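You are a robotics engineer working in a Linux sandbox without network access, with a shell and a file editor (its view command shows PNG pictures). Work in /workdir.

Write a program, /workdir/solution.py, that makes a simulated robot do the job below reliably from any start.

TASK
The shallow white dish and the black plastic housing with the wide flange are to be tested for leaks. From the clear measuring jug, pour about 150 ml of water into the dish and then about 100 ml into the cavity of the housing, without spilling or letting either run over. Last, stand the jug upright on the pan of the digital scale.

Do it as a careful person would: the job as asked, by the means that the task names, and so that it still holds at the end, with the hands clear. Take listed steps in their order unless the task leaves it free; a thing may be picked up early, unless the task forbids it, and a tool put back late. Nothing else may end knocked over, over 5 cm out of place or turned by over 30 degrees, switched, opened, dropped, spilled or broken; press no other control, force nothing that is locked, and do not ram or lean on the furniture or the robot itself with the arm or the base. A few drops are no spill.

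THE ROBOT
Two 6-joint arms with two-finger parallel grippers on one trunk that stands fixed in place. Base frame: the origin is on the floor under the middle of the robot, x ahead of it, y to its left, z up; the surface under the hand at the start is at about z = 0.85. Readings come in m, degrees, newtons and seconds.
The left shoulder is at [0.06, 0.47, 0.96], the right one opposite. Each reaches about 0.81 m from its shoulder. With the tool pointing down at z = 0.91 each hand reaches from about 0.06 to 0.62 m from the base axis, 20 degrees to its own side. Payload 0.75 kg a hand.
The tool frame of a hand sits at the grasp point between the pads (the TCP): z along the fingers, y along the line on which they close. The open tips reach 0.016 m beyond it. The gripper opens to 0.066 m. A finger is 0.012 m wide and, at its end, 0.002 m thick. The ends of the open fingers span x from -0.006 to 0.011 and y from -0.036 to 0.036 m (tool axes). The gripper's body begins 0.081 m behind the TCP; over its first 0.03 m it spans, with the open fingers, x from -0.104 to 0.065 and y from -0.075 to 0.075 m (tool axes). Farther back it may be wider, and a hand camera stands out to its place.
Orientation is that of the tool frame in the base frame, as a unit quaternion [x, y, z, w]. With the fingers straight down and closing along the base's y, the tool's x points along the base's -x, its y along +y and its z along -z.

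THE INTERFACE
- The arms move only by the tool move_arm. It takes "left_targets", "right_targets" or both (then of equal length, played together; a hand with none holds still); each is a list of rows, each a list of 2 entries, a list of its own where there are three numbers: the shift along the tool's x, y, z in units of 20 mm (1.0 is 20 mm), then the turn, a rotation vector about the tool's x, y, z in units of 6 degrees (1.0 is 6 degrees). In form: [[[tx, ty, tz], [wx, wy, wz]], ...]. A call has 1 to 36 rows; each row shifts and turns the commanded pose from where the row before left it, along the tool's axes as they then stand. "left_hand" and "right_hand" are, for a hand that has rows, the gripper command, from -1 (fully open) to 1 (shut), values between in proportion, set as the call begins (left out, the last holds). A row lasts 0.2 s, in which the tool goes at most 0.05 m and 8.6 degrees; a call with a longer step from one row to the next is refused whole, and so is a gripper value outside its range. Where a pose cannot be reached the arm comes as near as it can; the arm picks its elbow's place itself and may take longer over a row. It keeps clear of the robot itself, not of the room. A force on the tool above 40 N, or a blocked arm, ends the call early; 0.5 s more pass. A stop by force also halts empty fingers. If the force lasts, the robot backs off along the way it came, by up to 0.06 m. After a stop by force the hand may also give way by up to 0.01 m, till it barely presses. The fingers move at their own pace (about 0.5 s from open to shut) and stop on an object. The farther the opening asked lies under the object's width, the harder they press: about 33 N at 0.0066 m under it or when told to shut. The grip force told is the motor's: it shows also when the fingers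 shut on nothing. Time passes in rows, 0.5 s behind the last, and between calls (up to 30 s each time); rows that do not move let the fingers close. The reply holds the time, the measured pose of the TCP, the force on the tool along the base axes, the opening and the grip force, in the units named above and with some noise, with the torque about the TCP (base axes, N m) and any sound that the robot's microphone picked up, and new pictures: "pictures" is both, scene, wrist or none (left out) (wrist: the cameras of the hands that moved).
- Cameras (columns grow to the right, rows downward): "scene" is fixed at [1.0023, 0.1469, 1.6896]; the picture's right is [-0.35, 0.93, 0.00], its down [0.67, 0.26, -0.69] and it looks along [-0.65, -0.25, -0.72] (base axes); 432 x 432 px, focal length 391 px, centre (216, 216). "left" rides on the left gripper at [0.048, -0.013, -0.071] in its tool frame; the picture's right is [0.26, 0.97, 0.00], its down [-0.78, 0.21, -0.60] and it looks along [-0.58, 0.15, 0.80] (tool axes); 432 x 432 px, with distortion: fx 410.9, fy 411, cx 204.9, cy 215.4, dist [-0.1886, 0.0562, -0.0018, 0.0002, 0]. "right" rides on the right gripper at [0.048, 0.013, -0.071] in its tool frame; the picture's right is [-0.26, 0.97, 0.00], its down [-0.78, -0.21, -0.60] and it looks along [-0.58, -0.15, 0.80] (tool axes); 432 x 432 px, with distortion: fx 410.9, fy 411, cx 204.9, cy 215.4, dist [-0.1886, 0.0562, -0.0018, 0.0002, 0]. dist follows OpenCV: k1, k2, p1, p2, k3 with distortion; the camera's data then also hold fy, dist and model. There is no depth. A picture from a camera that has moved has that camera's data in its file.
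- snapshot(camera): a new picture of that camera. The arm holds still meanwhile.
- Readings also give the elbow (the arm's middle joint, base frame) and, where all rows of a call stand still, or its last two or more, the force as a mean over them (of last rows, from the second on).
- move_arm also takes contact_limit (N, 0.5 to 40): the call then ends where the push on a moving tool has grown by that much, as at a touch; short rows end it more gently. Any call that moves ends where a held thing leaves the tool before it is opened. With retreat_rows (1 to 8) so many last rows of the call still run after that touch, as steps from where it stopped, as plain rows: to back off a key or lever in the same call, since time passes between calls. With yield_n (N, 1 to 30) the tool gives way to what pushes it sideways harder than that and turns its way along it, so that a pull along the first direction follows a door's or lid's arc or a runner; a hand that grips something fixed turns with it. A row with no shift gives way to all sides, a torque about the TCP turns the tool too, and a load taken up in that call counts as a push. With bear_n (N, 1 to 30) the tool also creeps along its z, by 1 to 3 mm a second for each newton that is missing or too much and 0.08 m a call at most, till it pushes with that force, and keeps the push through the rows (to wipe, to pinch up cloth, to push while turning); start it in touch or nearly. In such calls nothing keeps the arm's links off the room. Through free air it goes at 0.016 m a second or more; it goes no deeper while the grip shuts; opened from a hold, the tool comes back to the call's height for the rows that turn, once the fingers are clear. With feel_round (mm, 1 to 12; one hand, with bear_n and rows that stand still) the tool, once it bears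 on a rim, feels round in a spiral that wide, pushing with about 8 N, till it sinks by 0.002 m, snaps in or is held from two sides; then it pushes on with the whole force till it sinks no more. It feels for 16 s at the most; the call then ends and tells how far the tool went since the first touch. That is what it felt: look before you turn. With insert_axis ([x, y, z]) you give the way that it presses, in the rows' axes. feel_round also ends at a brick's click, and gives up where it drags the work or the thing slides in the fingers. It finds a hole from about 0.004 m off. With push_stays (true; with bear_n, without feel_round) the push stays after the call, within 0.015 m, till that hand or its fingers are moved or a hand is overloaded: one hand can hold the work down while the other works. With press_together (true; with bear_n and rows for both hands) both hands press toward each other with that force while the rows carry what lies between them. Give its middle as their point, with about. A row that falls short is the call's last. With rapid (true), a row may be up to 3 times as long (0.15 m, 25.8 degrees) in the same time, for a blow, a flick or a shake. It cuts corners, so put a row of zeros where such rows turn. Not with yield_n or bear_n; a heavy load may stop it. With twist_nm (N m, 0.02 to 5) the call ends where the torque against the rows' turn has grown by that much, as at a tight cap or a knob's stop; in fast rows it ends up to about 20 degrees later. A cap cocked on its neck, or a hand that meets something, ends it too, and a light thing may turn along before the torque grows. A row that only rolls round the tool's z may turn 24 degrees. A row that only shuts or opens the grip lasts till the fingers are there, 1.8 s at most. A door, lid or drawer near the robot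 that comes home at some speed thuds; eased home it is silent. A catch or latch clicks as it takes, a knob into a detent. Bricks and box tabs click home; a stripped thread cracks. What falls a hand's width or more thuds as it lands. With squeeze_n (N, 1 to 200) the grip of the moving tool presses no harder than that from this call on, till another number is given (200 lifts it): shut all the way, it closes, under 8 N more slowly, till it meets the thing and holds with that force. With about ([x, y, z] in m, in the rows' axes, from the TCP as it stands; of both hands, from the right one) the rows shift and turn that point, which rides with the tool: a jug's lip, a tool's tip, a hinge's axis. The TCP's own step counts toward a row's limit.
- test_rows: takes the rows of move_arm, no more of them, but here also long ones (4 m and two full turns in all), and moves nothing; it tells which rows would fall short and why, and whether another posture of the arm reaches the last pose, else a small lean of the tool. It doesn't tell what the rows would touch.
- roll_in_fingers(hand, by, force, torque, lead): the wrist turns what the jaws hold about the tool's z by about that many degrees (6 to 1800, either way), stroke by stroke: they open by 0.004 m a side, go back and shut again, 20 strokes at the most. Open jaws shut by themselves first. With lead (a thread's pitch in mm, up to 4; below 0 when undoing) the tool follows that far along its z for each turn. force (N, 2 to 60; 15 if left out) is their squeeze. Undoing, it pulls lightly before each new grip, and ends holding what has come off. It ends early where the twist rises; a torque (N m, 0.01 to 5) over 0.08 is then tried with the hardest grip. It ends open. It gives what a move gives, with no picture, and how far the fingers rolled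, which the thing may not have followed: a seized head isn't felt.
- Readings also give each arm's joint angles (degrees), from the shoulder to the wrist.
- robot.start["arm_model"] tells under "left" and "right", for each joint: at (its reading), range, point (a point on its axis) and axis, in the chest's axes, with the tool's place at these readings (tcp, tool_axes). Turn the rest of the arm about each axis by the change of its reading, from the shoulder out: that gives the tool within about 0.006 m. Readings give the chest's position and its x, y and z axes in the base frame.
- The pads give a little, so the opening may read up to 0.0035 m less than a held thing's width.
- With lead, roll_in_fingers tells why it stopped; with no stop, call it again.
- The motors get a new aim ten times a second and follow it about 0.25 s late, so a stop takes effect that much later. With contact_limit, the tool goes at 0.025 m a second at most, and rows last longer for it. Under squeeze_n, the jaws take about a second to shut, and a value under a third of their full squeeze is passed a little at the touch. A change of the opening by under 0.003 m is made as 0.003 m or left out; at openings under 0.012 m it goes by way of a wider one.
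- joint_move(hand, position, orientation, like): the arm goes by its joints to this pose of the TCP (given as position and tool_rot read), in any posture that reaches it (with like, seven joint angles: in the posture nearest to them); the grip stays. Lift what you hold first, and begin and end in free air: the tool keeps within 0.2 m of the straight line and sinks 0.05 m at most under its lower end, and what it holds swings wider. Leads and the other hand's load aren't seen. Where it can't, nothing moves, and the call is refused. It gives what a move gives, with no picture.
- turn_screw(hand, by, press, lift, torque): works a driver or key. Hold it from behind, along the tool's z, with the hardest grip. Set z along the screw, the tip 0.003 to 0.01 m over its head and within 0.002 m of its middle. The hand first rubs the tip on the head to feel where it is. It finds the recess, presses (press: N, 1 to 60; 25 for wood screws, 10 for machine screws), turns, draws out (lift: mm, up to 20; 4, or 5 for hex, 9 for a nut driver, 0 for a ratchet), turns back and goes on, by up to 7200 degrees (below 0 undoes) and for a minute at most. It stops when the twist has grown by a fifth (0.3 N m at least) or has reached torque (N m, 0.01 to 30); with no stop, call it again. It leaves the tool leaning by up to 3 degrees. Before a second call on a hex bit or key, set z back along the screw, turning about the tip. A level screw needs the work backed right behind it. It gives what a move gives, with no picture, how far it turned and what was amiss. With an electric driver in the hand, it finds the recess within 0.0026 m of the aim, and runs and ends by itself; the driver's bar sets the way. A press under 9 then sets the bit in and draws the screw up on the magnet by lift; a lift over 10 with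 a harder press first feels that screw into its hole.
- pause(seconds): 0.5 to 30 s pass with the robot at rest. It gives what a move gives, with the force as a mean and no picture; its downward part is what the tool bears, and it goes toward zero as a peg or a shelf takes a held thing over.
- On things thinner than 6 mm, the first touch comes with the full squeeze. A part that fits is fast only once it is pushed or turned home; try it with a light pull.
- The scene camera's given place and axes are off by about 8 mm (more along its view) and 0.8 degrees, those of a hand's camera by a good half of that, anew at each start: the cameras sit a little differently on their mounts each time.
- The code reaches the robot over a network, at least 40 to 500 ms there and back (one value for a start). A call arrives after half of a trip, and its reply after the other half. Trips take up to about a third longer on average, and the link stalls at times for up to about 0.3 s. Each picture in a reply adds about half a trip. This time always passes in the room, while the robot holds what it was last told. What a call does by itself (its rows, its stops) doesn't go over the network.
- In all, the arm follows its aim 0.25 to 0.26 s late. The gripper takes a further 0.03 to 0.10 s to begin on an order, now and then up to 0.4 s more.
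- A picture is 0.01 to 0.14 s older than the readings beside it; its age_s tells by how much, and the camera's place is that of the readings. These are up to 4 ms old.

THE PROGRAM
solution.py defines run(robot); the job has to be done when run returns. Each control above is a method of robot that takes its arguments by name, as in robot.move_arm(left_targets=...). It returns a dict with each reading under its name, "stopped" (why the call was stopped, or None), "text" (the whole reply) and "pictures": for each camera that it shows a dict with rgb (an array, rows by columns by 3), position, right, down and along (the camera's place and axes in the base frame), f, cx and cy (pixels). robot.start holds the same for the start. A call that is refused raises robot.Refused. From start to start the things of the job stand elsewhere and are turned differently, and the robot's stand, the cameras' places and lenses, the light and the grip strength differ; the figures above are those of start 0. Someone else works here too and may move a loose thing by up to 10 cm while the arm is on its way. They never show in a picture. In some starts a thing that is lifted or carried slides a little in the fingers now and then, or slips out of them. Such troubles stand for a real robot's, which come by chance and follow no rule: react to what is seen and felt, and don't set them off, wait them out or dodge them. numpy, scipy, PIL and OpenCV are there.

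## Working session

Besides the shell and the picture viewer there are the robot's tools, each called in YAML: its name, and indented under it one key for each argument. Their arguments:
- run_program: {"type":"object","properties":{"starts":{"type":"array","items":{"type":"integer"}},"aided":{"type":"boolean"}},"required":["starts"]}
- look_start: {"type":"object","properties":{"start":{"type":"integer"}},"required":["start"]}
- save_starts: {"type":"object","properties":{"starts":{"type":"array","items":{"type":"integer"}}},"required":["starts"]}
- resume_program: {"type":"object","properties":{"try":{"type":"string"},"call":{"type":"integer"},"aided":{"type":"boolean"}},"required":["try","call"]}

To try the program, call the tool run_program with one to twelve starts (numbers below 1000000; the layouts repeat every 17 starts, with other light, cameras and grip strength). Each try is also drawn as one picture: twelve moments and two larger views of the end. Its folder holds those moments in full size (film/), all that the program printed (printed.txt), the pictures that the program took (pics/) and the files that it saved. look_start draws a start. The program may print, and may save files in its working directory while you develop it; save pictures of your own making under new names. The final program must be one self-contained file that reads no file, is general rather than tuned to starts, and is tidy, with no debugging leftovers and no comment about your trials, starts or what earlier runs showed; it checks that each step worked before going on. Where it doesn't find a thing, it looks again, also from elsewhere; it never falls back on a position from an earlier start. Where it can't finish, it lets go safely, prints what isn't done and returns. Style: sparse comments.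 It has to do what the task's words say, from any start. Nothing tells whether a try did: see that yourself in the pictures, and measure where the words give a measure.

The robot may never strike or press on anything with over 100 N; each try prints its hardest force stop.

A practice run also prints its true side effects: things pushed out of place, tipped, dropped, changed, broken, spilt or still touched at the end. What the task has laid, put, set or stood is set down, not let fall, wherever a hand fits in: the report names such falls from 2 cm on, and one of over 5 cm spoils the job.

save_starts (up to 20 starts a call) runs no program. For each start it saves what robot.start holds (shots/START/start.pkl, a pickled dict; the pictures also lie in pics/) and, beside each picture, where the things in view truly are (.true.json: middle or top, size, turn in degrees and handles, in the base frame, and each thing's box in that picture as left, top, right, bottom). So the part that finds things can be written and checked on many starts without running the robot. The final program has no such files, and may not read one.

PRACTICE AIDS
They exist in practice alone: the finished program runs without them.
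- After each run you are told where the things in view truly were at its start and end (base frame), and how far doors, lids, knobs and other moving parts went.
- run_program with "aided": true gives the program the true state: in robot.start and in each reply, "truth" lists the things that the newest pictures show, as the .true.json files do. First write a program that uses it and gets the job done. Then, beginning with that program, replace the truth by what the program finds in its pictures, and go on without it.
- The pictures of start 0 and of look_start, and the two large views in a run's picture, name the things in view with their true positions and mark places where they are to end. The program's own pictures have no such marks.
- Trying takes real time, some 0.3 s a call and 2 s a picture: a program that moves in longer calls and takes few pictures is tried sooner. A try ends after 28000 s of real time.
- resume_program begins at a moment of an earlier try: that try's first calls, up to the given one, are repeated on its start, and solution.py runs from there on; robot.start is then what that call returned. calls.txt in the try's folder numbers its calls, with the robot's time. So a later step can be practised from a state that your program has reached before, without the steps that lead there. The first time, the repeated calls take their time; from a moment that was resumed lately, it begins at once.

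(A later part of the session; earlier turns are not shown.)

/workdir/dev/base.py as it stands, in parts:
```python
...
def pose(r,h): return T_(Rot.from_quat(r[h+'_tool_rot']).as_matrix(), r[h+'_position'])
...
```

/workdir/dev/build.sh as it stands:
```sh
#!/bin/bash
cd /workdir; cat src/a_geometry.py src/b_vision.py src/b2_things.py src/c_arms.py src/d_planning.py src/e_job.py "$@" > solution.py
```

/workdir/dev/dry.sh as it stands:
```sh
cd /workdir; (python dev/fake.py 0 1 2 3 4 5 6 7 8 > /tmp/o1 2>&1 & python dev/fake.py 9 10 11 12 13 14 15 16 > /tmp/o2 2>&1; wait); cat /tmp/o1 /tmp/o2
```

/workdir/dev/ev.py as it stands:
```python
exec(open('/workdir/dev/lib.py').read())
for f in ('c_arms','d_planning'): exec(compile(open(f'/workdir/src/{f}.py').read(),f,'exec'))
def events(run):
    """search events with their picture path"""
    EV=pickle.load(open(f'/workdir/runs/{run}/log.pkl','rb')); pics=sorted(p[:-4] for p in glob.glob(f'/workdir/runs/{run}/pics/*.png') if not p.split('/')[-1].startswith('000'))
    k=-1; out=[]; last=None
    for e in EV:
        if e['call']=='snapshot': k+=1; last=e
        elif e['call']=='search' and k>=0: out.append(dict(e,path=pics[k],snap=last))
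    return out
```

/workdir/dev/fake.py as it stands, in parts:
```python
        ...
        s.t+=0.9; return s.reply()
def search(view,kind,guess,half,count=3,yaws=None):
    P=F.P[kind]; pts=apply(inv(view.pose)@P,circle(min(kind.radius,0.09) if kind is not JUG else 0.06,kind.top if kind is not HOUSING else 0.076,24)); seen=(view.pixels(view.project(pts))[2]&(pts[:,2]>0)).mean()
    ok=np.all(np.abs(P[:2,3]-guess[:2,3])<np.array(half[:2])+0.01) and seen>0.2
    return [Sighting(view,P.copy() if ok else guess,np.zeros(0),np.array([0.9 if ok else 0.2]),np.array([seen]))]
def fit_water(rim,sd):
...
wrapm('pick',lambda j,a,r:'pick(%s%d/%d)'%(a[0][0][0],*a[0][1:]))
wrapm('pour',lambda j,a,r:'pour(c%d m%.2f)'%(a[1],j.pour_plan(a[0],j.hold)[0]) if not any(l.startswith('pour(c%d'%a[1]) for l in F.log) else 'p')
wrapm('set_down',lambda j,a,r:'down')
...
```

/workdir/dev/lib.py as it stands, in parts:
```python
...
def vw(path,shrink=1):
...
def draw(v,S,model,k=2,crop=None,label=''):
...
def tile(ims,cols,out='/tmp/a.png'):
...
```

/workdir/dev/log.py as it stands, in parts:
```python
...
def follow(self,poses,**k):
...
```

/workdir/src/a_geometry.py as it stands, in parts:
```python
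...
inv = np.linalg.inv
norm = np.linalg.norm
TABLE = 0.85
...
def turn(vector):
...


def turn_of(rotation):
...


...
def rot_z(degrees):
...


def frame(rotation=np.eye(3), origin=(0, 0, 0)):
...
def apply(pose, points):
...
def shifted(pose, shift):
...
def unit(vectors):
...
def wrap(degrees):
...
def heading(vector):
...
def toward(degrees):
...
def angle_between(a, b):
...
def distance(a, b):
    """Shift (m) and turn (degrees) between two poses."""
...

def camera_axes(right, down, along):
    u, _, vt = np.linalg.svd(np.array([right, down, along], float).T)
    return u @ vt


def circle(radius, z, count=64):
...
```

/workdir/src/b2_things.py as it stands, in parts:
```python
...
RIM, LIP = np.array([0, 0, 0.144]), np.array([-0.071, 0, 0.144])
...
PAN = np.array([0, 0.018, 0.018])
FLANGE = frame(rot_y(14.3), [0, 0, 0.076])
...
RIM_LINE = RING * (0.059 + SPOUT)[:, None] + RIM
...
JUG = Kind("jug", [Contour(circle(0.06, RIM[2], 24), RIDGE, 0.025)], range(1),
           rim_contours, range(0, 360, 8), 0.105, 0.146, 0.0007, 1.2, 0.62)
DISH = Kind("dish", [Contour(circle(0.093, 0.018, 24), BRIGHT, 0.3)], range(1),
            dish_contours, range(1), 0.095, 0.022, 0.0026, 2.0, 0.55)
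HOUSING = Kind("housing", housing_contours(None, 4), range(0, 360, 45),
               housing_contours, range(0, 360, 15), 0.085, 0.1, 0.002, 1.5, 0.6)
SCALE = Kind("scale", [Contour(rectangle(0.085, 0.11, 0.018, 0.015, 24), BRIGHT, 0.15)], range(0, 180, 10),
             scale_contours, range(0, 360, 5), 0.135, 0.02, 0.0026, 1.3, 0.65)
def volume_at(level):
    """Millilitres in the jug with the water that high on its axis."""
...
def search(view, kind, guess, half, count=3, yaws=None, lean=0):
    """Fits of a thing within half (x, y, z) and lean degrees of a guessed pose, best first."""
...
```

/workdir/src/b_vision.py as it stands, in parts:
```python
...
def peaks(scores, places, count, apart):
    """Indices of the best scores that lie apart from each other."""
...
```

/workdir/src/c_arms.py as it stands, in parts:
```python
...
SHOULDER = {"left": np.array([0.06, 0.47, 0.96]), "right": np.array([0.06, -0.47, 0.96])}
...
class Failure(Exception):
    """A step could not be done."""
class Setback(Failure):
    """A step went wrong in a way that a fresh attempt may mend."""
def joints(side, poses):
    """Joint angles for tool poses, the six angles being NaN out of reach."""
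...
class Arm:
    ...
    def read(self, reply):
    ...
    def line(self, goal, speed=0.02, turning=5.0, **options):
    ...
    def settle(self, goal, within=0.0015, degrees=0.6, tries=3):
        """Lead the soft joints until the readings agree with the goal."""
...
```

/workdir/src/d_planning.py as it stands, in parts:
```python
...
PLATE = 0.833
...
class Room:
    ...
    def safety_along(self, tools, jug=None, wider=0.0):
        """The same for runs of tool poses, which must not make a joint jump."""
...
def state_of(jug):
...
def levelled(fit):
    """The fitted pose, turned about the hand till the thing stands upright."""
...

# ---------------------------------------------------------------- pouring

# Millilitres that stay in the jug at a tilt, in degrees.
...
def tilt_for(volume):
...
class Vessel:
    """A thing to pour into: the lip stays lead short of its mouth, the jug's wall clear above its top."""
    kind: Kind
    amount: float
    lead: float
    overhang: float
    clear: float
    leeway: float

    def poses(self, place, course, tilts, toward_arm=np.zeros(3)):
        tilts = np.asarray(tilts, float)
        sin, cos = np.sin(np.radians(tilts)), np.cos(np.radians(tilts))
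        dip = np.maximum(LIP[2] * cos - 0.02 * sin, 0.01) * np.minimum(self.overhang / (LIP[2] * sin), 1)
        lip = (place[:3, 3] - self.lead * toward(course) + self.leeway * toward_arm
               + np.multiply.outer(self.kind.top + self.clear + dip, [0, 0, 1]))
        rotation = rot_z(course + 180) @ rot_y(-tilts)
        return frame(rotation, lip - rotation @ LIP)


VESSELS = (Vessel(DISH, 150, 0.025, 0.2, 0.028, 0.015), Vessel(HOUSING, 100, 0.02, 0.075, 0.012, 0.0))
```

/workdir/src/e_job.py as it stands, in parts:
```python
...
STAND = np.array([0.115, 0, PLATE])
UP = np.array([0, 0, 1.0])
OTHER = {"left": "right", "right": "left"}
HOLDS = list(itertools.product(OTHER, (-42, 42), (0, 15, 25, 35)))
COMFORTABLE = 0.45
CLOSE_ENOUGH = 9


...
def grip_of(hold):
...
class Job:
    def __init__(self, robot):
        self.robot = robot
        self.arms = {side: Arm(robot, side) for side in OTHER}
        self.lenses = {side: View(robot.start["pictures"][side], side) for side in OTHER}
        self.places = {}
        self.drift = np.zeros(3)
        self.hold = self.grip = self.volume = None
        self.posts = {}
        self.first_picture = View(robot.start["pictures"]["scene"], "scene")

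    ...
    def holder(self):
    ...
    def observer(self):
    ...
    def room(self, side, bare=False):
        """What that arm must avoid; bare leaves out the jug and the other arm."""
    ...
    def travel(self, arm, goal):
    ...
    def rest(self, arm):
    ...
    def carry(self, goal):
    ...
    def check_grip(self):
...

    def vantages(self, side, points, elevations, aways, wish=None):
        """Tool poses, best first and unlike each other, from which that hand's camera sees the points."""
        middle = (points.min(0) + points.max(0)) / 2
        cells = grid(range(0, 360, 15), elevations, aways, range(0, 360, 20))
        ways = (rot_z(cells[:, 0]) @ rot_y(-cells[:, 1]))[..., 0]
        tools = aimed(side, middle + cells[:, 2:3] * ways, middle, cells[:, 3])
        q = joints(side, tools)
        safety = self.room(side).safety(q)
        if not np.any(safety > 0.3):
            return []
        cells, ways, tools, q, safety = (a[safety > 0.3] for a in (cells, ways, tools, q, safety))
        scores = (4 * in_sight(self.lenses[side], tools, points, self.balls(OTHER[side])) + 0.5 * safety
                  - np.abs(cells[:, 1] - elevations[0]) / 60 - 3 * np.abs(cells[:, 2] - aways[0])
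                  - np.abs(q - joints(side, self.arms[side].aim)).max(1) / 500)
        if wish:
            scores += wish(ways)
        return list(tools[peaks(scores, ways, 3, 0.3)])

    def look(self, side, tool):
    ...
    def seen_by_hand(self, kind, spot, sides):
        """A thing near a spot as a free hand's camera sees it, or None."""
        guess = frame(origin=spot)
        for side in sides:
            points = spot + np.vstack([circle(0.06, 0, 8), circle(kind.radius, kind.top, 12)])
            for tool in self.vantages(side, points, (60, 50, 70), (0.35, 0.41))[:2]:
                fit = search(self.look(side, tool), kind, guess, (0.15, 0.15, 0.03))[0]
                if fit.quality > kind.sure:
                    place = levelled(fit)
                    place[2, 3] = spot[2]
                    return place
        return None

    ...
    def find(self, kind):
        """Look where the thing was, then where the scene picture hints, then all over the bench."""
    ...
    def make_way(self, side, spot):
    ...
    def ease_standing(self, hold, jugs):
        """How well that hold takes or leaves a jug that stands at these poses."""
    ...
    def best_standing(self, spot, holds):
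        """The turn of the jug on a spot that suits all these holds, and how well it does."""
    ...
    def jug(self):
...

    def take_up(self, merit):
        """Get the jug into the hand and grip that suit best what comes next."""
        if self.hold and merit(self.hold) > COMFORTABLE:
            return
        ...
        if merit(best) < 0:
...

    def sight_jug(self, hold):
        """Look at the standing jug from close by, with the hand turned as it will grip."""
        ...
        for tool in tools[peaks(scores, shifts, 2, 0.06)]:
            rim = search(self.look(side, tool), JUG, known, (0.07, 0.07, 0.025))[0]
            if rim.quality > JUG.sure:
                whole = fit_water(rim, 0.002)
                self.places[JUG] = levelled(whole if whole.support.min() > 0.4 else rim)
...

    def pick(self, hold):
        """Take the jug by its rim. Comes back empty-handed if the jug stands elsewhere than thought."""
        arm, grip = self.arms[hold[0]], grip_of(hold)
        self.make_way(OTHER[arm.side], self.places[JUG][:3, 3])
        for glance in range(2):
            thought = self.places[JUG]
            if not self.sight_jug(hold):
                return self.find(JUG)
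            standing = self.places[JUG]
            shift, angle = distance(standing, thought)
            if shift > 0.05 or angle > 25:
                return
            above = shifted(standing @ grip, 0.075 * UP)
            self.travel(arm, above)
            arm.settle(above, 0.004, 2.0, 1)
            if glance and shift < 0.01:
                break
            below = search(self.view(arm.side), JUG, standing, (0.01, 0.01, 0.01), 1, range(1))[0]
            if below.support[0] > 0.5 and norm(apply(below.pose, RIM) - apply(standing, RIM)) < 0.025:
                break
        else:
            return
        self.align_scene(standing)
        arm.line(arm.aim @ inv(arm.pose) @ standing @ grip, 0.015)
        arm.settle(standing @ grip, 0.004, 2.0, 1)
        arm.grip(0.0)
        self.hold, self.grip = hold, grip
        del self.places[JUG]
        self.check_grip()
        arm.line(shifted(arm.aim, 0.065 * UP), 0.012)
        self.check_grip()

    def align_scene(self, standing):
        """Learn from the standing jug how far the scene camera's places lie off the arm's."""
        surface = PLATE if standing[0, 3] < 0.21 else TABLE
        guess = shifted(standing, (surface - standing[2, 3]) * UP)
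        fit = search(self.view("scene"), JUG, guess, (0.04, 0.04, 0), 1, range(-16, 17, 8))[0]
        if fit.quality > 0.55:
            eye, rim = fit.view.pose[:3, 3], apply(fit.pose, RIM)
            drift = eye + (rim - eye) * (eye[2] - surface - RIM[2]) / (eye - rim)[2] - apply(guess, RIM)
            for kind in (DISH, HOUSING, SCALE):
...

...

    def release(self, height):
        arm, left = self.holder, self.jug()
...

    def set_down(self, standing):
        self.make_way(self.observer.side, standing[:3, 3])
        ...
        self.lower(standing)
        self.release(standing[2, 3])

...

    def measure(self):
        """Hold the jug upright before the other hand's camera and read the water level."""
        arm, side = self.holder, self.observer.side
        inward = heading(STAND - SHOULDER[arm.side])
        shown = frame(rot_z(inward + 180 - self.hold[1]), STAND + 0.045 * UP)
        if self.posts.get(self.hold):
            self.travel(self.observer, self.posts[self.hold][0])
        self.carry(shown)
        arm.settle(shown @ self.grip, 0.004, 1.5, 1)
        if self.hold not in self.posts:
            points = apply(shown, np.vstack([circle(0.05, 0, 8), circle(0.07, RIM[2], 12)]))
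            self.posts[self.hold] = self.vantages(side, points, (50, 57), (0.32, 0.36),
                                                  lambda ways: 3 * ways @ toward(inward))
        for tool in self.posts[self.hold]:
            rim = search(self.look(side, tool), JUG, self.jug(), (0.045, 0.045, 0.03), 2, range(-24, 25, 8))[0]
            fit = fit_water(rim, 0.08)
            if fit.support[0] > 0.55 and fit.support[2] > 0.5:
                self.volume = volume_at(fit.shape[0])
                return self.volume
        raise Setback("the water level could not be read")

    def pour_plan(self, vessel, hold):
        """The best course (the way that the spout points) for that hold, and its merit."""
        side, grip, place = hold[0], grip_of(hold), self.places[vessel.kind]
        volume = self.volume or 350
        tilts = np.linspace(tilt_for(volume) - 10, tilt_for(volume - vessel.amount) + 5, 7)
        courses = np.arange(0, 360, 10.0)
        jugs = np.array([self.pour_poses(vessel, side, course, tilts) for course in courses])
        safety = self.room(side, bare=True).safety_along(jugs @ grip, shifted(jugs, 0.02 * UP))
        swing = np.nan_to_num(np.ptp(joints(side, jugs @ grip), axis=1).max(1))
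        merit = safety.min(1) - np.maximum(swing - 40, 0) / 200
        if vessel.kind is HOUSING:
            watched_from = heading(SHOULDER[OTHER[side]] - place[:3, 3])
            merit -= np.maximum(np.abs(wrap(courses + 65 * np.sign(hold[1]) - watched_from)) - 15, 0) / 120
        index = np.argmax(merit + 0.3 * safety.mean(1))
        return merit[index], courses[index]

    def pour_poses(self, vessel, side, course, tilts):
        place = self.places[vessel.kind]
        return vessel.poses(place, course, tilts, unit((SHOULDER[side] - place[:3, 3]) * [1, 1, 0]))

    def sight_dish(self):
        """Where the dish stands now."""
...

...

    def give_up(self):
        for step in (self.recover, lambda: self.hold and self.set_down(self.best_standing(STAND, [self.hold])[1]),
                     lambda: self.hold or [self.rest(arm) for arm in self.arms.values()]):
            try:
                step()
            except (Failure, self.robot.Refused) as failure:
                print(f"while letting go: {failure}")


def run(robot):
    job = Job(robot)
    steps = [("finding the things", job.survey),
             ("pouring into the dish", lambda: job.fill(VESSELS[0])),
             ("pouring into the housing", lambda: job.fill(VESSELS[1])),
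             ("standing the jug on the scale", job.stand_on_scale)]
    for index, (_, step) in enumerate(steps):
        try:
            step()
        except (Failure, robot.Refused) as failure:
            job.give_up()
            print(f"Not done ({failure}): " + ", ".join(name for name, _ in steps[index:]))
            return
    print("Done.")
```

View /tmp/a.png

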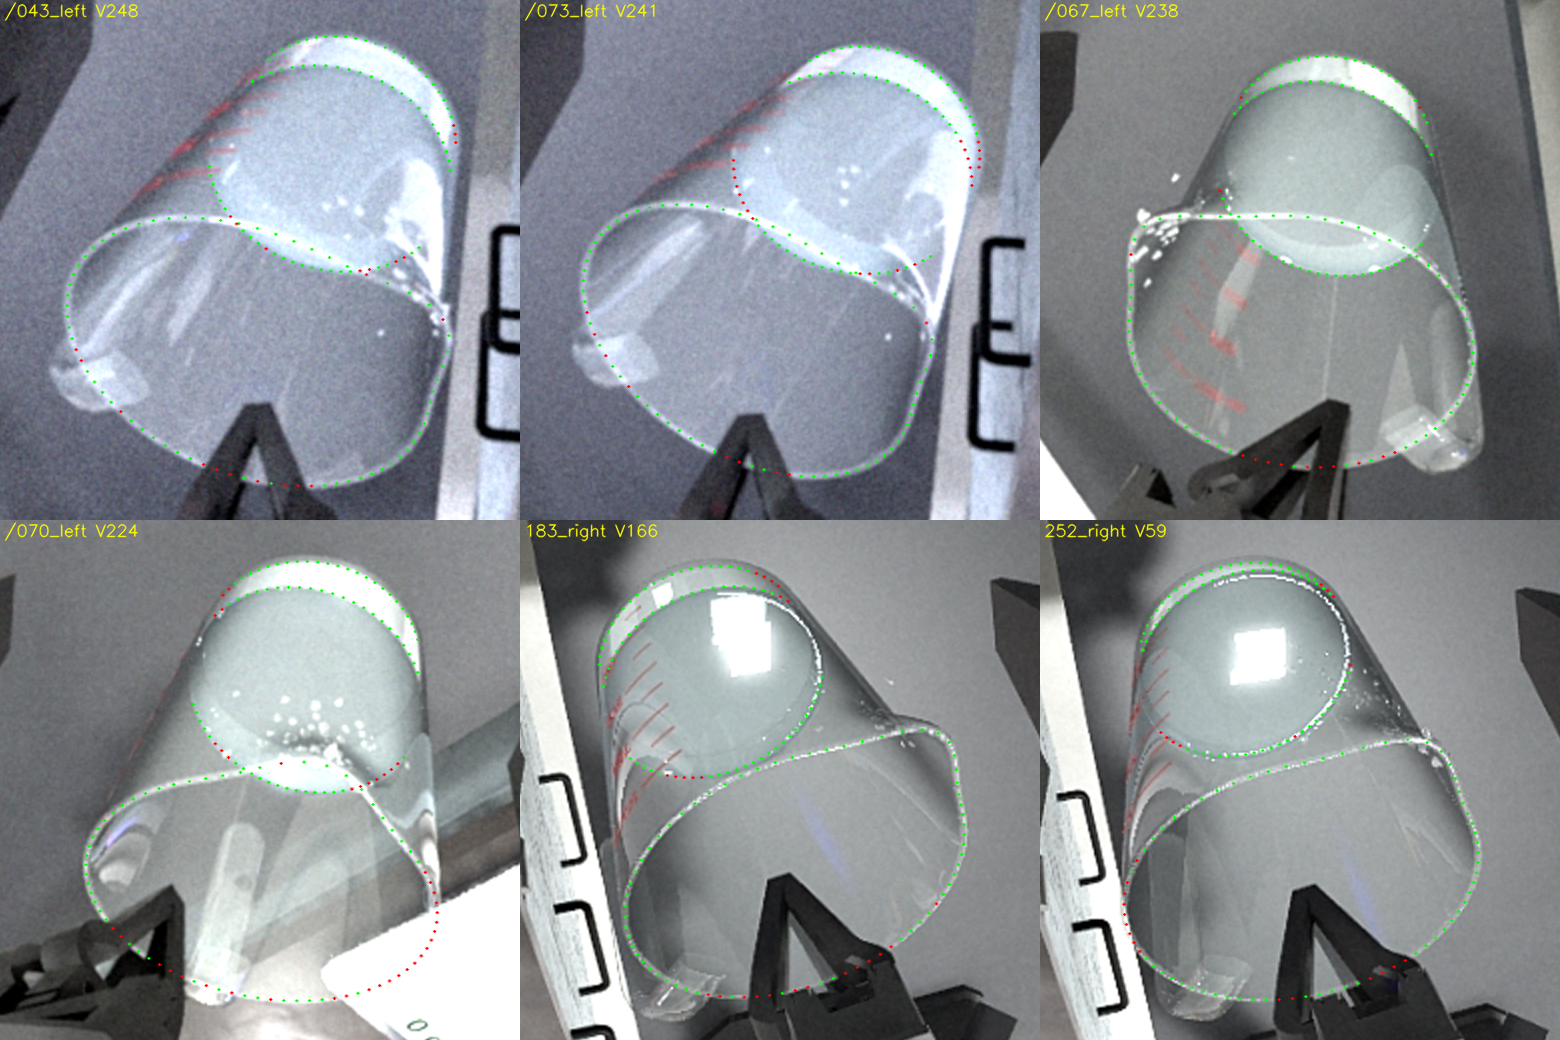

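```bash
cd /workdir && cat > /tmp/w.py <<'E'
exec(open('/workdir/dev/ev.py').read())
np.set_printoptions(precision=1)
E=events('009_start12'); ims=[]
for h,e in zip(E,E[1:]):
    if h['kind']=='housing' and h['cam']!='scene':
        v=vw(e['path']); known,jug=h['guess'],e['guess']; eye=v.pose[:3,3]
        if e['n']>171: jug=jug@frame(rot_z(8),(0,0,0)); jug=shifted(jug,apply(e['guess'],[0.042,0.038,0.12])-apply(jug,[0.042,0.038,0.12]))
        H=search(v,HOUSING,known,(0.06,0.06,0.04),2,None,5)[0]
        mouth,seen=apply(known,FLANGE[:3,3]),apply(H.pose,FLANGE[:3,3])
        C=frame(turn(np.cross(unit(mouth-eye),unit(seen-eye))),seen)@frame(origin=-mouth)
        R=search(v,JUG,C@jug,(0.025,0.025,0.01),4,range(-8,9,8),5)
        print(e['n'],'H %.2f'%H.quality,1000*(seen-mouth),[(round(float(r.quality),2),1000*(apply(inv(C)@r.pose,LIP)-apply(jug,LIP))) for r in R[:3]],np.degrees(turn_of(jug[:3,:3].T@C[:3,:3].T@R[0].pose[:3,:3])))
        ims.append(draw(v,R[0],rim_contours,k=2,crop=390,label='%d q%.2f'%(e['n'],R[0].quality)))
tile(ims,4)
E
python3 /tmp/w.py
```

```text
156 H 0.97 [  4.8 -17.6  -5.5] [(0.21, array([  5.7,  16.5, -11.7])), (0.2, array([26.9, -3.1, -1. ])), (0.18, array([ -1.1,  -7.1, -10.3]))] [-5.3 -3.1  0.5]
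159 H 0.95 [  1.2 -12.2 -14.6] [(0.44, array([-15.8,  13.1,  -3.7])), (0.37, array([-12.8,   7.6,   4.4])), (0.34, array([ -5.8, -18.3,  28.3]))] [ 1.9 -0.3 -7.8]
162 H 0.94 [  7.9 -14.9   0.7] [(0.59, array([-1.5,  4.1, -4.6])), (0.58, array([ 0. ,  7.5, -6.7])), (0.57, array([-4.8,  0.7, -0.4]))] [-2.7 -2.1  1.1]
175 H 0.91 [  4.  -12.7  -5.2] [(0.58, array([-2.9,  2.4,  0.2])), (0.57, array([-3.3,  1.7,  0.9])), (0.4, array([  9.6,  23.1, -21.6]))] [3.9 2.6 0.8]
189 H 0.91 [ 14.5 -17.7   0.4] [(0.63, array([-9.7,  7.9, -4.1])), (0.61, array([-13.8,  19.7,  -7.6])), (0.45, array([ 11.4,  14.9, -12.2]))] [4.5 1.8 0.5]
202 H 0.91 [  9.3 -14.5  -6.2] [(0.45, array([-21.4,  18.4, -11.1])), (0.32, array([ -9.2, -30.6,   4.7])), (0.29, array([-6.4,  6. , 10.8]))] [ 8.5  5.5 -0.9]
205 H 0.90 [ 16.7 -17.8   1.1] [(0.51, array([-14.7,   7.1,  -6.7])), (0.41, array([ -3.2,  30.5, -29.9])), (0.27, array([16.8,  9.8, -1.3]))] [ 2.3 -0.6 -0.4]
```

View /tmp/a.png

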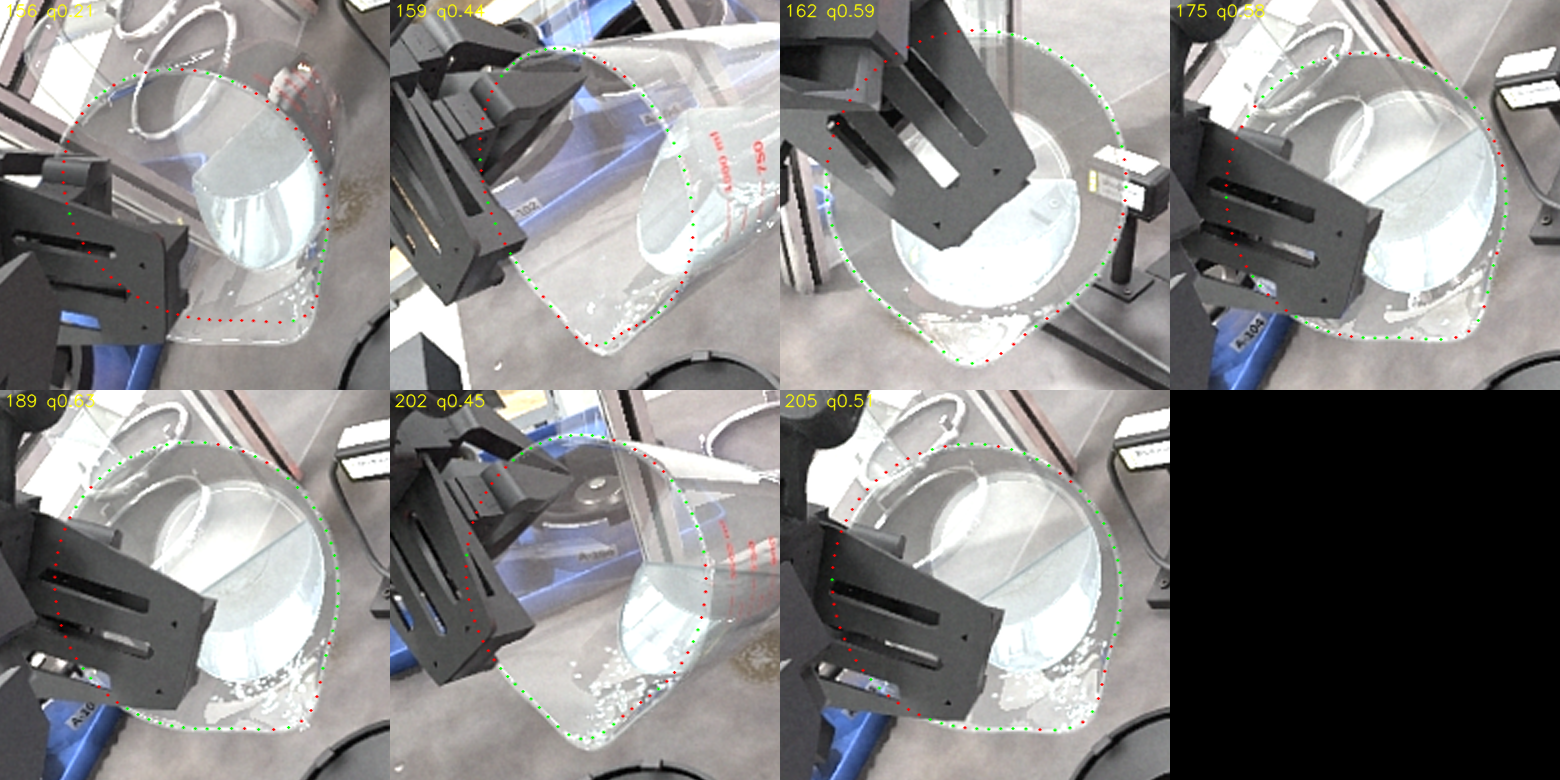

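```bash
cd /workdir && cp -r src /tmp/src_009 && python3 - <<'E'
s=open('src/e_job.py').read()
def rep(a,b,n=1):
    global s
    assert s.count(a)>=1,a
    s=s.replace(a,b)
def block(start,end,new):
    global s
    a=s.index(start); b=s.index(end,a); s=s[:a]+new+s[b:]
rep("(-42, 42), (0, 15, 25, 35)","(-35, 35), (0, 12, 24)")
rep("""CLOSE_ENOUGH = 9
""","""CLOSE_ENOUGH = 8
# The jug may truly be tipped this many degrees farther than the arm reads.
TILT_DOUBT = 5.0


@dataclass
class Post:
    \"\"\"A place from which the free hand reads the level, and what its camera's pose is off by there.\"\"\"
    tool: np.ndarray
    correction: np.ndarray = None
""")
rep("""        self.hold = self.grip = self.volume = None
""","""        self.hold = self.grip = self.first_grip = self.volume = None
        self.gauged = False
""")
rep("fit = search(self.look(side, tool), kind, guess, (0.15, 0.15, 0.03))[0]","fit = search(self.look(side, tool), kind, guess, (0.15, 0.15, 0.03), lean=5 * (kind is JUG))[0]")
block("    def take_up(","    def sight_jug(",'''    def has_slid(self):
        if self.first_grip is None:
            return False
        return self.grip[2, 3] - self.first_grip[2, 3] > 0.009 or angle_between(self.grip[2], self.first_grip[2]) > 9

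    def take_up(self, merit):
        """Get the jug firmly into the hand and grip that suit best what comes next."""
        if self.hold and not self.has_slid() and merit(self.hold) > COMFORTABLE:
            return
        worth = {hold: min(merit(hold), 0.75) - 0.008 * hold[2] + 0.05 * (hold == self.hold) for hold in HOLDS}
        best = max(worth, key=worth.get)
        if merit(best) < 0:
            raise Failure("the place is out of reach")
        for _ in range(7):
            if self.hold:
                if not self.has_slid() and (merit(self.hold) > COMFORTABLE or worth[self.hold] > worth[best] - 0.15):
                    return
                self.set_down(self.best_standing(STAND, [self.hold, best])[1])
            ease = {hold: self.ease_standing(hold, self.places[JUG]) for hold in HOLDS}
            usable = [hold for hold in HOLDS if ease[hold] > 0.25]
            if not usable:
                raise Failure("the jug is out of reach")
            self.pick(max(usable, key=lambda hold: max(worth[hold], -0.3) + 0.3 * ease[hold] - 0.002 * hold[2]))
        raise Setback("no suitable grip on the jug")

'''.replace("angle_between(self.grip[2], self.first_grip[2])","angle_between(self.grip[2, :3], self.first_grip[2, :3])").replace("""        return self.grip[2, 3] - self.first_grip[2, 3] > 0.009 or angle_between(self.grip[2, :3], self.first_grip[2, :3]) > 9""","""        now, first = self.grip[2], self.first_grip[2]
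        return now[3] - first[3] > 0.009 or angle_between(now[:3], first[:3]) > 9"""))
rep("rim = search(self.look(side, tool), JUG, known, (0.07, 0.07, 0.025))[0]","rim = search(self.look(side, tool), JUG, known, (0.07, 0.07, 0.025), lean=5)[0]")
rep("fit_water(rim, 0.002)","fit_water(rim, 0)")
block("    def pick(","    def release(",'''    def pick(self, hold):
        """Take the jug by its rim. Comes back empty-handed if the jug stands elsewhere than thought."""
        arm, grip = self.arms[hold[0]], grip_of(hold)
        self.make_way(OTHER[arm.side], self.places[JUG][:3, 3])
        for glance in range(2):
            thought = self.places[JUG]
            if not self.sight_jug(hold):
                return self.find(JUG)
            standing = self.places[JUG]
            shift, angle = distance(standing, thought)
            if shift > 0.05 or angle > 25:
                return
            before = self.scene_drift(standing)
            above = shifted(standing @ grip, 0.075 * UP)
            self.travel(arm, above)
            arm.settle(above, 0.004, 2.0, 1)
            after = self.scene_drift(standing)
            if before is None or after is None:
                unmoved = (glance and shift < 0.01) or self.rim_is_below(arm, standing)
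            else:
                unmoved = norm(after - before) < 0.007
            if unmoved:
                break
        else:
            return
        for drift in (before, after):
            if drift is not None:
                self.places = {kind: shifted(pose, self.drift - drift) for kind, pose in self.places.items()}
                self.drift = drift
        arm.line(arm.aim @ inv(arm.pose) @ standing @ grip, 0.015)
        arm.settle(standing @ grip, 0.004, 2.0, 1)
        arm.grip(0.0)
        self.hold, self.grip, self.first_grip, self.gauged = hold, grip, None, False
        del self.places[JUG]
        self.check_grip()
        arm.line(shifted(arm.aim, 0.065 * UP), 0.012)
        self.check_grip()

    def rim_is_below(self, arm, standing):
        fit = search(self.view(arm.side), JUG, standing, (0.01, 0.01, 0.01), 1, range(1))[0]
        return fit.support[0] > 0.55 and norm(apply(fit.pose, RIM) - apply(standing, RIM)) < 0.02

    def scene_drift(self, standing):
        """How far the scene camera sees the standing jug off the place that the arm knows, or None."""
        surface = PLATE if standing[0, 3] < 0.21 else TABLE
        for _, pan in [(None, self.on_pan(standing))]:
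            surface += PAN[2] * pan
        guess = shifted(standing, (surface - standing[2, 3]) * UP)
        fit = search(self.view("scene"), JUG, guess, (0.04, 0.04, 0), 2, range(-16, 17, 8))[0]
        if fit.quality < 0.55:
            return None
        eye, rim = fit.view.pose[:3, 3], apply(fit.pose, RIM)
        return eye + (rim - eye) * (eye[2] - surface - RIM[2]) / (eye - rim)[2] - apply(guess, RIM)

    def lower(self, standing):
        """Let the held jug down in short steps till the hand no longer follows."""
        arm, stalls = self.holder, 0
        arm.settle(shifted(standing, 0.032 * UP) @ self.grip, 0.004, 1.5, 1)
        arm.line(shifted(arm.aim, -0.009 * UP), 0.006)
        for _ in range(9):
            before = arm.pose[2, 3]
            arm.line(shifted(arm.aim, -0.007 * UP), 0.004)
            stalls = stalls + 1 if before - arm.pose[2, 3] < 0.0035 else 0
            if stalls > (self.jug()[2, 3] > standing[2, 3] + 0.014):
                return
        raise Setback("the jug did not come to rest")

'''.replace('''        surface = PLATE if standing[0, 3] < 0.21 else TABLE
        for _, pan in [(None, self.on_pan(standing))]:
            surface += PAN[2] * pan
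''','''        surface = self.surface_under(standing)
'''))
block("    def release(","    def set_down(",'''    def surface_under(self, jug):
        if np.all(np.abs(apply(inv(self.places[SCALE]), jug[:3, 3])[:2]) < [0.085, 0.11]):
            return TABLE + SCALE.top
        return PLATE if jug[0, 3] < 0.21 else TABLE

    def release(self):
        arm, left = self.holder, self.jug()
        arm.grip(0.066)
        self.hold = None
        self.places[JUG] = frame(rot_z(heading(left[:3, 0])), [*left[:2, 3], self.surface_under(left)])
        arm.line(shifted(arm.pose, 0.09 * UP))

''')
rep("self.release(standing[2, 3])","self.release()")
block("    def measure(","    def pour_poses(",'''    def measure(self):
        """Hold the jug upright before the other hand's camera. Read the level and how the jug sits in the fingers."""
        arm, side = self.holder, self.observer.side
        inward = heading(STAND - SHOULDER[arm.side])
        shown = frame(rot_z(inward + 180 - self.hold[1]), STAND + 0.045 * UP)
        if self.posts.get(self.hold):
            self.travel(self.observer, self.posts[self.hold][0].tool)
        self.carry(shown)
        arm.settle(shown @ self.grip, 0.004, 1.5, 1)
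        if not self.posts.get(self.hold):
            points = apply(shown, np.vstack([circle(0.05, 0, 8), circle(0.07, RIM[2], 12)]))
            tools = self.vantages(side, points, (45, 52, 38), (0.3, 0.34), lambda ways: 3 * ways @ toward(inward))
            self.posts[self.hold] = [Post(tool) for tool in tools]
        readings = []
        for post in self.posts[self.hold]:
            guess = self.jug() if post.correction is None else inv(post.correction) @ self.jug()
            rim = search(self.look(side, post.tool), JUG, guess, (0.04, 0.04, 0.035), 4, range(-16, 17, 8), 10)[0]
            fit = fit_water(rim, 16)
            if fit.support.mean() > 0.66 and fit.support.min() > 0.4:
                readings.append((post, fit))
        if not readings:
            del self.posts[self.hold]
            raise Setback("the water level could not be read")
        self.volume, self.gauged = np.median([volume_at(fit.shape[0]) for _, fit in readings]), True
        self.follow_slide(readings)

    def follow_slide(self, readings):
        """The first readings take the jug's lean from the water; later ones tell how it has moved since."""
        tool = self.holder.pose
        seen = [post.correction @ fit.pose for post, fit in readings if post.correction is not None]
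        if seen:
            jug = mean_pose(seen)
        else:
            jug = mean_pose([plumb(fit) for _, fit in readings])
            jug = shifted(jug, tool[:3, 3] - apply(jug, self.grip[:3, 3]))
        for post, fit in readings:
            if post.correction is None:
                post.correction = jug @ inv(fit.pose)
        self.grip = inv(jug) @ tool
        if self.first_grip is None:
            self.first_grip = self.grip

    def pour_plan(self, vessel, hold, volume):
        """The best course (the way that the spout points) for that hold, and its merit."""
        side, grip, place = hold[0], grip_of(hold), self.places[vessel.kind]
        tilts = np.linspace(tilt_for(volume) - 12, tilt_for(volume - vessel.amount) + 5, 7)
        courses = np.arange(0, 360, 10.0)
        jugs = np.array([self.pour_poses(vessel, side, course, tilts) for course in courses])
        safety = self.room(side, bare=True).safety_along(jugs @ grip, shifted(jugs, 0.02 * UP))
        swing = np.nan_to_num(np.ptp(joints(side, jugs @ grip), axis=1).max(1))
        merit = safety.min(1) - np.maximum(swing - 40, 0) / 200
        if vessel.kind is HOUSING:
            watched_from = heading(SHOULDER[OTHER[side]] - place[:3, 3])
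            merit -= np.maximum(np.abs(wrap(courses + 25 * np.sign(hold[1]) - watched_from)) - 30, 0) / 150
        index = np.argmax(merit + 0.3 * safety.mean(1))
        return merit[index], courses[index]

''')
block("    def sight_dish(","    def give_up(",'''    def check_places(self, target):
        """Look whether anything has been moved while the jug was on its way to the target."""
        view, moved = self.view("scene"), []
        for kind in (DISH, HOUSING, SCALE):
            known = self.places[kind]
            fit = search(view, kind, shifted(frame(origin=known[:3, 3]), self.drift), (0.13, 0.13, 0))[0]
            place = shifted(levelled(fit), -self.drift)
            if fit.quality > 0.45 and norm(place[:3, 3] - known[:3, 3]) < 0.01:
                continue
            if fit.quality < kind.sure:
                place = self.seen_by_hand(kind, known[:3, 3], [self.observer.side]) if kind is target else known
                if place is None:
                    raise Setback(f"the {kind.name} was lost from sight")
                if norm(place[:3, 3] - known[:3, 3]) < 0.03:
                    continue
            self.places[kind] = place
            if kind is target or norm(place[:3, 3] - known[:3, 3]) > 0.03:
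                moved.append(kind.name)
        if moved:
            raise Setback(f"the {moved[0]} has been moved")

    def lip_error(self):
        """How far the lip truly lies off its read place, judged against the housing's mouth beside it."""
        known, jug, side = self.places[HOUSING], self.jug(), self.observer.side
        mouth = apply(known, FLANGE[:3, 3])
        points = np.vstack([apply(jug, RIM_LINE[::4]), mouth + circle(0.066, 0, 12)])
        tools = self.vantages(side, points, (42, 50, 34, 58), (0.33, 0.38, 0.44),
                              lambda ways: 4 * np.minimum(ways @ jug[:3, 2], 0.85), 0.45)
        information, weighted, views = np.diag(np.array([0.012, 0.012, 0.009]) ** -2), np.zeros(3), 0
        for tool in tools:
            view = self.look(side, tool)
            housing = search(view, HOUSING, frame(origin=known[:3, 3]), (0.06, 0.06, 0.04), 2, lean=5)[0]
            eye, seen = view.pose[:3, 3], apply(housing.pose, FLANGE[:3, 3])
            ray = unit(mouth - eye)
            skew = frame(turn(np.cross(ray, unit(seen - eye))), seen) @ frame(origin=-mouth)
            rim = search(view, JUG, skew @ jug, (0.028, 0.028, 0.01), 4, range(-8, 9, 8), 5)[0]
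            error = apply(inv(skew) @ rim.pose, LIP) - apply(jug, LIP)
            if housing.quality > HOUSING.sure and rim.quality > 0.42 and norm(error) < 0.045:
                weight = (np.eye(3) - np.outer(ray, ray)) / 0.004 ** 2 + np.outer(ray, ray) / 0.011 ** 2
                information, weighted, views = information + weight, weighted + weight @ error, views + 1
            if views == 2:
                break
        return np.linalg.solve(information, weighted)

    def pour(self, vessel, course, onset, tilt):
        """Bring the lip over the vessel, tip the jug from short of the onset to that tilt and tip it back."""
        arm, hover, error = self.holder, onset - 8, np.zeros(3)

        def tools(tilts):
            return shifted(self.pour_poses(vessel, arm.side, course, tilts), -error) @ self.grip

        self.carry(shifted(tools(hover), 0.045 * UP) @ inv(self.grip))
        self.check_places(vessel.kind)
        if vessel.kind is HOUSING:
            arm.line(arm.aim @ inv(arm.pose) @ shifted(tools(hover), 0.012 * UP), 0.012, 3.0)
            error = self.lip_error()
        arm.line(arm.aim @ inv(arm.pose) @ tools(hover), 0.012, 3.0)
        arm.settle(tools(hover), 0.002, 1.0, 2)
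        self.check_grip()
        lead, self.gauged = arm.aim @ inv(arm.pose), False
        tilts = np.r_[np.arange(hover, onset - 1, 1.0), np.arange(onset - 1, tilt, vessel.pace), [tilt] * 15]
        try:
            arm.follow(lead @ tools(tilts))
            return arm.pose
        finally:
            reached = min(state_of(inv(lead) @ arm.aim @ inv(self.grip))[5], tilt)
            arm.follow(lead @ tools(np.r_[np.arange(reached, hover, -2.0), [hover] * 2]))

    def fill(self, vessel):
        """Pour in steps that do not overshoot, learning from each level how far the jug trails its read tilt."""
        first = hold = None
        for _ in range(14):
            try:
                if first is None or not self.hold or self.gauged:
                    self.take_up(lambda way: self.pour_plan(vessel, way, first or self.volume or 350)[0])
                if not self.gauged:
                    self.measure()
                first = first or self.volume
                goal = first - vessel.amount
                if goal < 0:
                    raise Failure("there is too little water")
                if self.volume > goal + CLOSE_ENOUGH:
                    if hold != self.hold:
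                        hold, lag, course = self.hold, -TILT_DOUBT, self.pour_plan(vessel, self.hold, first)[1]
                    before = self.grip
                    top = self.pour(vessel, course, tilt_for(self.volume) + lag, tilt_for(goal) + lag)
                    self.measure()
                    reached = min(angle_between(top[2, :3] @ grip[2, :3], UP) for grip in (before, self.grip))
                    lag = max(lag, reached - tilt_for(self.volume))
                if self.volume <= goal + CLOSE_ENOUGH:
                    print(f"{vessel.kind.name}: {first - self.volume:.0f} ml")
                    return
            except Setback as setback:
                print(f"again: {setback}")
                hold = None
                self.recover()
                self.find(vessel.kind)
        raise Failure("too many attempts")

    def recover(self):
        """Bring the jug back upright over the stand, or open a hand that has lost it."""
        if self.hold and not 0.0012 < self.holder.width < 0.009:
            self.release()
        if self.hold:
            self.holder.line(shifted(self.holder.aim, 0.02 * UP), 0.01)
            self.make_way(self.observer.side, STAND)
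            self.carry(shifted(self.best_standing(STAND, [self.hold])[1], 0.045 * UP))

    def stand_on_scale(self):
        def standing(hold):
            return self.best_standing(apply(self.places[SCALE], PAN), [hold])

        for _ in range(5):
            try:
                self.take_up(lambda hold: standing(hold)[0])
                arm, goal = self.holder, standing(self.hold)[1]
                self.make_way(self.observer.side, goal[:3, 3])
                self.carry(shifted(goal, 0.05 * UP))
                self.check_places(SCALE)
                self.lower(goal)
                self.release()
                self.rest(arm)
                if self.on_pan():
                    return
                raise Setback("the jug does not stand on the pan")
            except Setback as setback:
                print(f"again: {setback}")
                self.recover()
        raise Failure("too many attempts")

    def on_pan(self):
        drift = self.scene_drift(self.places[JUG])
        if drift is None:
            self.find(JUG)
        else:
            self.places[JUG] = shifted(self.places[JUG], drift - self.drift)
        return np.abs(apply(inv(self.places[SCALE]), self.places[JUG][:3, 3]) - PAN)[:2].max() < 0.04

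''')
rep("""                    reached = min(angle_between(top[2, :3] @ grip[2, :3], UP) for grip in (before, self.grip))
                    lag = max(lag, reached - tilt_for(self.volume))""","""                    slip = max(tilt_of(top @ inv(before)) - tilt_of(top @ inv(self.grip)), 0)
                    lag = max(lag, lag + tilt_for(goal) - tilt_for(self.volume) - slip)""")
rep("reached = min(state_of(inv(lead) @ arm.aim @ inv(self.grip))[5], tilt)","reached = min(tilt_of(inv(lead) @ arm.aim @ inv(self.grip)), tilt)")
rep("def vantages(self, side, points, elevations, aways, wish=None):","def vantages(self, side, points, elevations, aways, wish=None, apart=0.3):")
rep("peaks(scores, ways, 3, 0.3)","peaks(scores, ways, 3, apart)")
block("    def give_up(","def run(",'''    def give_up(self):
        def set_aside():
            if self.hold:
                self.set_down(self.best_standing(STAND, [self.hold])[1])

        def let_go():
            if self.hold and self.jug()[2, 3] < self.surface_under(self.jug()) + 0.035:
                self.release()

        def withdraw():
            for arm in self.arms.values():
                if not self.hold:
                    self.rest(arm)

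        for step in (self.recover, set_aside, let_go, withdraw):
            try:
                step()
            except (Failure, self.robot.Refused) as failure:
                print(f"while letting go: {failure}")


''')
open('src/e_job.py','w').write(s)

s=open('src/d_planning.py').read()
rep('''# ---------------------------------------------------------------- pouring
''','''def plumb(fit):
    """The fitted jug, turned till its water lies level."""
    normal = fit.pose[:3, :3] @ unit([-fit.shape[1], -fit.shape[2], 1])
    return frame(turn(np.cross(normal, [0, 0, 1])) @ fit.pose[:3, :3], fit.pose[:3, 3])


# ---------------------------------------------------------------- pouring
''')
rep("    leeway: float\n","    leeway: float\n    pace: float\n")
rep("Vessel(DISH, 150, 0.025, 0.2, 0.028, 0.015), Vessel(HOUSING, 100, 0.02, 0.075, 0.012, 0.0)","Vessel(DISH, 150, 0.025, 0.2, 0.028, 0.015, 0.4), Vessel(HOUSING, 100, 0.02, 0.075, 0.012, 0.0, 0.25)")
open('src/d_planning.py','w').write(s)
s=open('src/a_geometry.py').read()
rep('''def camera_axes(''','''def mean_pose(poses):
    poses = np.array(poses)
    return frame(Rotation.from_matrix(poses[:, :3, :3]).mean().as_matrix(), poses[:, :3, 3].mean(0))


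def tilt_of(pose):
    return angle_between(pose[:3, 2], [0, 0, 1])


def camera_axes(''')
open('src/a_geometry.py','w').write(s)

s=open('dev/fake.py').read()
rep("def search(view,kind,guess,half,count=3,yaws=None):","def search(view,kind,guess,half,count=3,yaws=None,lean=0):")
rep("j.pour_plan(a[0],j.hold)[0]","j.pour_plan(a[0],j.hold,j.volume)[0]")
open('dev/fake.py','w').write(s)
E
cat dev/dry.sh; time sh dev/dry.sh 2>&1 | cut -c1-260
```

```text
cd /workdir; (python dev/fake.py 0 1 2 3 4 5 6 7 8 > /tmp/o1 2>&1 & python dev/fake.py 9 10 11 12 13 14 15 16 > /tmp/o2 2>&1; wait); cat /tmp/o1 /tmp/o2
0 pick(r35/24) pour(c310 m0.79) p down pick(l35/0) pour(c200 m1.00) p p down pick(r-35/0) | dish: 150 ml housing: 100 ml Done. | t 372 pics 43 calls 153 cpu 3
1 pick(r35/0) [carry -0.27@98] [carry -0.27@98] pour(c290 m0.86) p down pick(l35/0) pour(c230 m1.00) p p down pick(r-35/0) | dish: 147 ml housing: 100 ml Done. | t 408 pics 43 calls 156 cpu 3
2 pick(r-35/12) pour(c110 m1.00) p down pick(l35/0) pour(c230 m1.00) p p down pick(r-35/0) | dish: 150 ml housing: 100 ml Done. | t 366 pics 43 calls 152 cpu 3
3 pick(r-35/12) [trav -0.01@0] pour(c110 m1.00) p p down pick(l-35/0) [carry -0.05@98] [carry -0.05@98] pour(c230 m0.86) p p down pick(r-35/0) | dish: 150 ml housing: 100 ml Done. | t 467 pics 47 calls 174 cpu 4
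4 pick(r35/12) pour(c300 m0.79) p down pick(l-35/0) pour(c240 m1.00) p down pick(r-35/0) | dish: 150 ml housing: 100 ml Done. | t 371 pics 37 calls 141 cpu 3
5 pick(r35/12) pour(c300 m1.00) p down pick(l35/0) pour(c210 m1.00) p | dish: 150 ml housing: 100 ml Done. | t 305 pics 34 calls 120 cpu 3
6 pick(r-35/12) [carry -0.22@98] [carry -0.22@98] pour(c130 m0.80) p p down pick(l-35/0) pour(c220 m0.88) p p down pick(r-35/0) | dish: 150 ml housing: 100 ml Done. | t 455 pics 47 calls 171 cpu 4
7 pick(r-35/24) [carry -0.83@98] [carry -0.83@98] pour(c120 m0.36) [carry -0.48@98] [carry -0.48@98] p down pick(l35/12) pour(c260 m0.52) [carry 0.16@0] p [carry 0.15@0] | dish: 150 ml housing: 92 ml Done. | t 309 pics 34 calls 121 cpu 3
8 pick(r35/0) pour(c300 m0.88) p down pick(l-35/0) pour(c230 m0.80) p down pick(r-35/0) | dish: 150 ml housing: 100 ml Done. | t 373 pics 37 calls 140 cpu 3
9 pick(r-35/24) [carry -0.27@98] [carry -0.27@98] pour(c120 m0.65) [carry 0.08@98] [carry 0.08@98] p down pick(l35/0) pour(c210 m1.00) p down pick(r-35/0) | dish: 150 ml housing: 100 ml Done. | t 332 pics 37 calls 137 cpu 3
10 pick(r-35/24) [trav -0.92@0] [carry -0.16@98] [carry -0.16@98] pour(c110 m0.54) [carry -0.12@98] [carry -0.12@98] p down pick(l35/0) pour(c200 m1.00) p down pick(r-35/0) | dish: 150 ml housing: 100 ml Done. | t 332 pics 37 calls 137 cpu 3
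11 pick(r-35/12) [trav -1.29@0] pour(c100 m0.83) p down pick(l35/0) [carry -0.28@98] [carry -0.28@98] pour(c230 m0.55) [carry -0.05@0] [carry -0.05@0] [carry 0.10@98] [carry 0.10@98] p [carry 0.15@0] p down pick(r-35/0) | dish: 150 ml housing: 100 ml Done. | t
12 pick(r-35/24) pour(c120 m1.00) p down pick(l35/0) pour(c220 m1.00) p | dish: 150 ml housing: 92 ml Done. | t 285 pics 34 calls 117 cpu 3
13 pick(r-35/12) [carry -0.10@98] [carry -0.10@98] pour(c140 m0.78) p p down pick(l35/0) pour(c200 m1.00) p p | dish: 150 ml housing: 100 ml Done. | t 367 pics 44 calls 149 cpu 4
14 pick(r35/24) pour(c300 m0.14) p p down pick(l35/0) pour(c200 m1.00) p p down pick(r-35/0) | dish: 150 ml housing: 100 ml Done. | t 415 pics 47 calls 166 cpu 4
15 pick(r35/24) [carry -6.60@98] [carry -6.60@98] pour(c300 m0.23) [carry 0.16@0] [carry -0.11@98] [carry -0.11@98] p down pick(l35/0) pour(c210 m1.00) p | LIMIT right [39.0447     nan     nan     nan     nan     nan] dish: 150 ml housing: 100 ml Done. | t 319
16 pick(r35/12) pour(c300 m0.77) p down pick(l35/12) pour(c240 m0.76) p down pick(r-35/0) | dish: 150 ml housing: 100 ml Done. | t 319 pics 37 calls 134 cpu 3
real	0m29.796s
user	0m49.019s
sys	0m8.289s
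```

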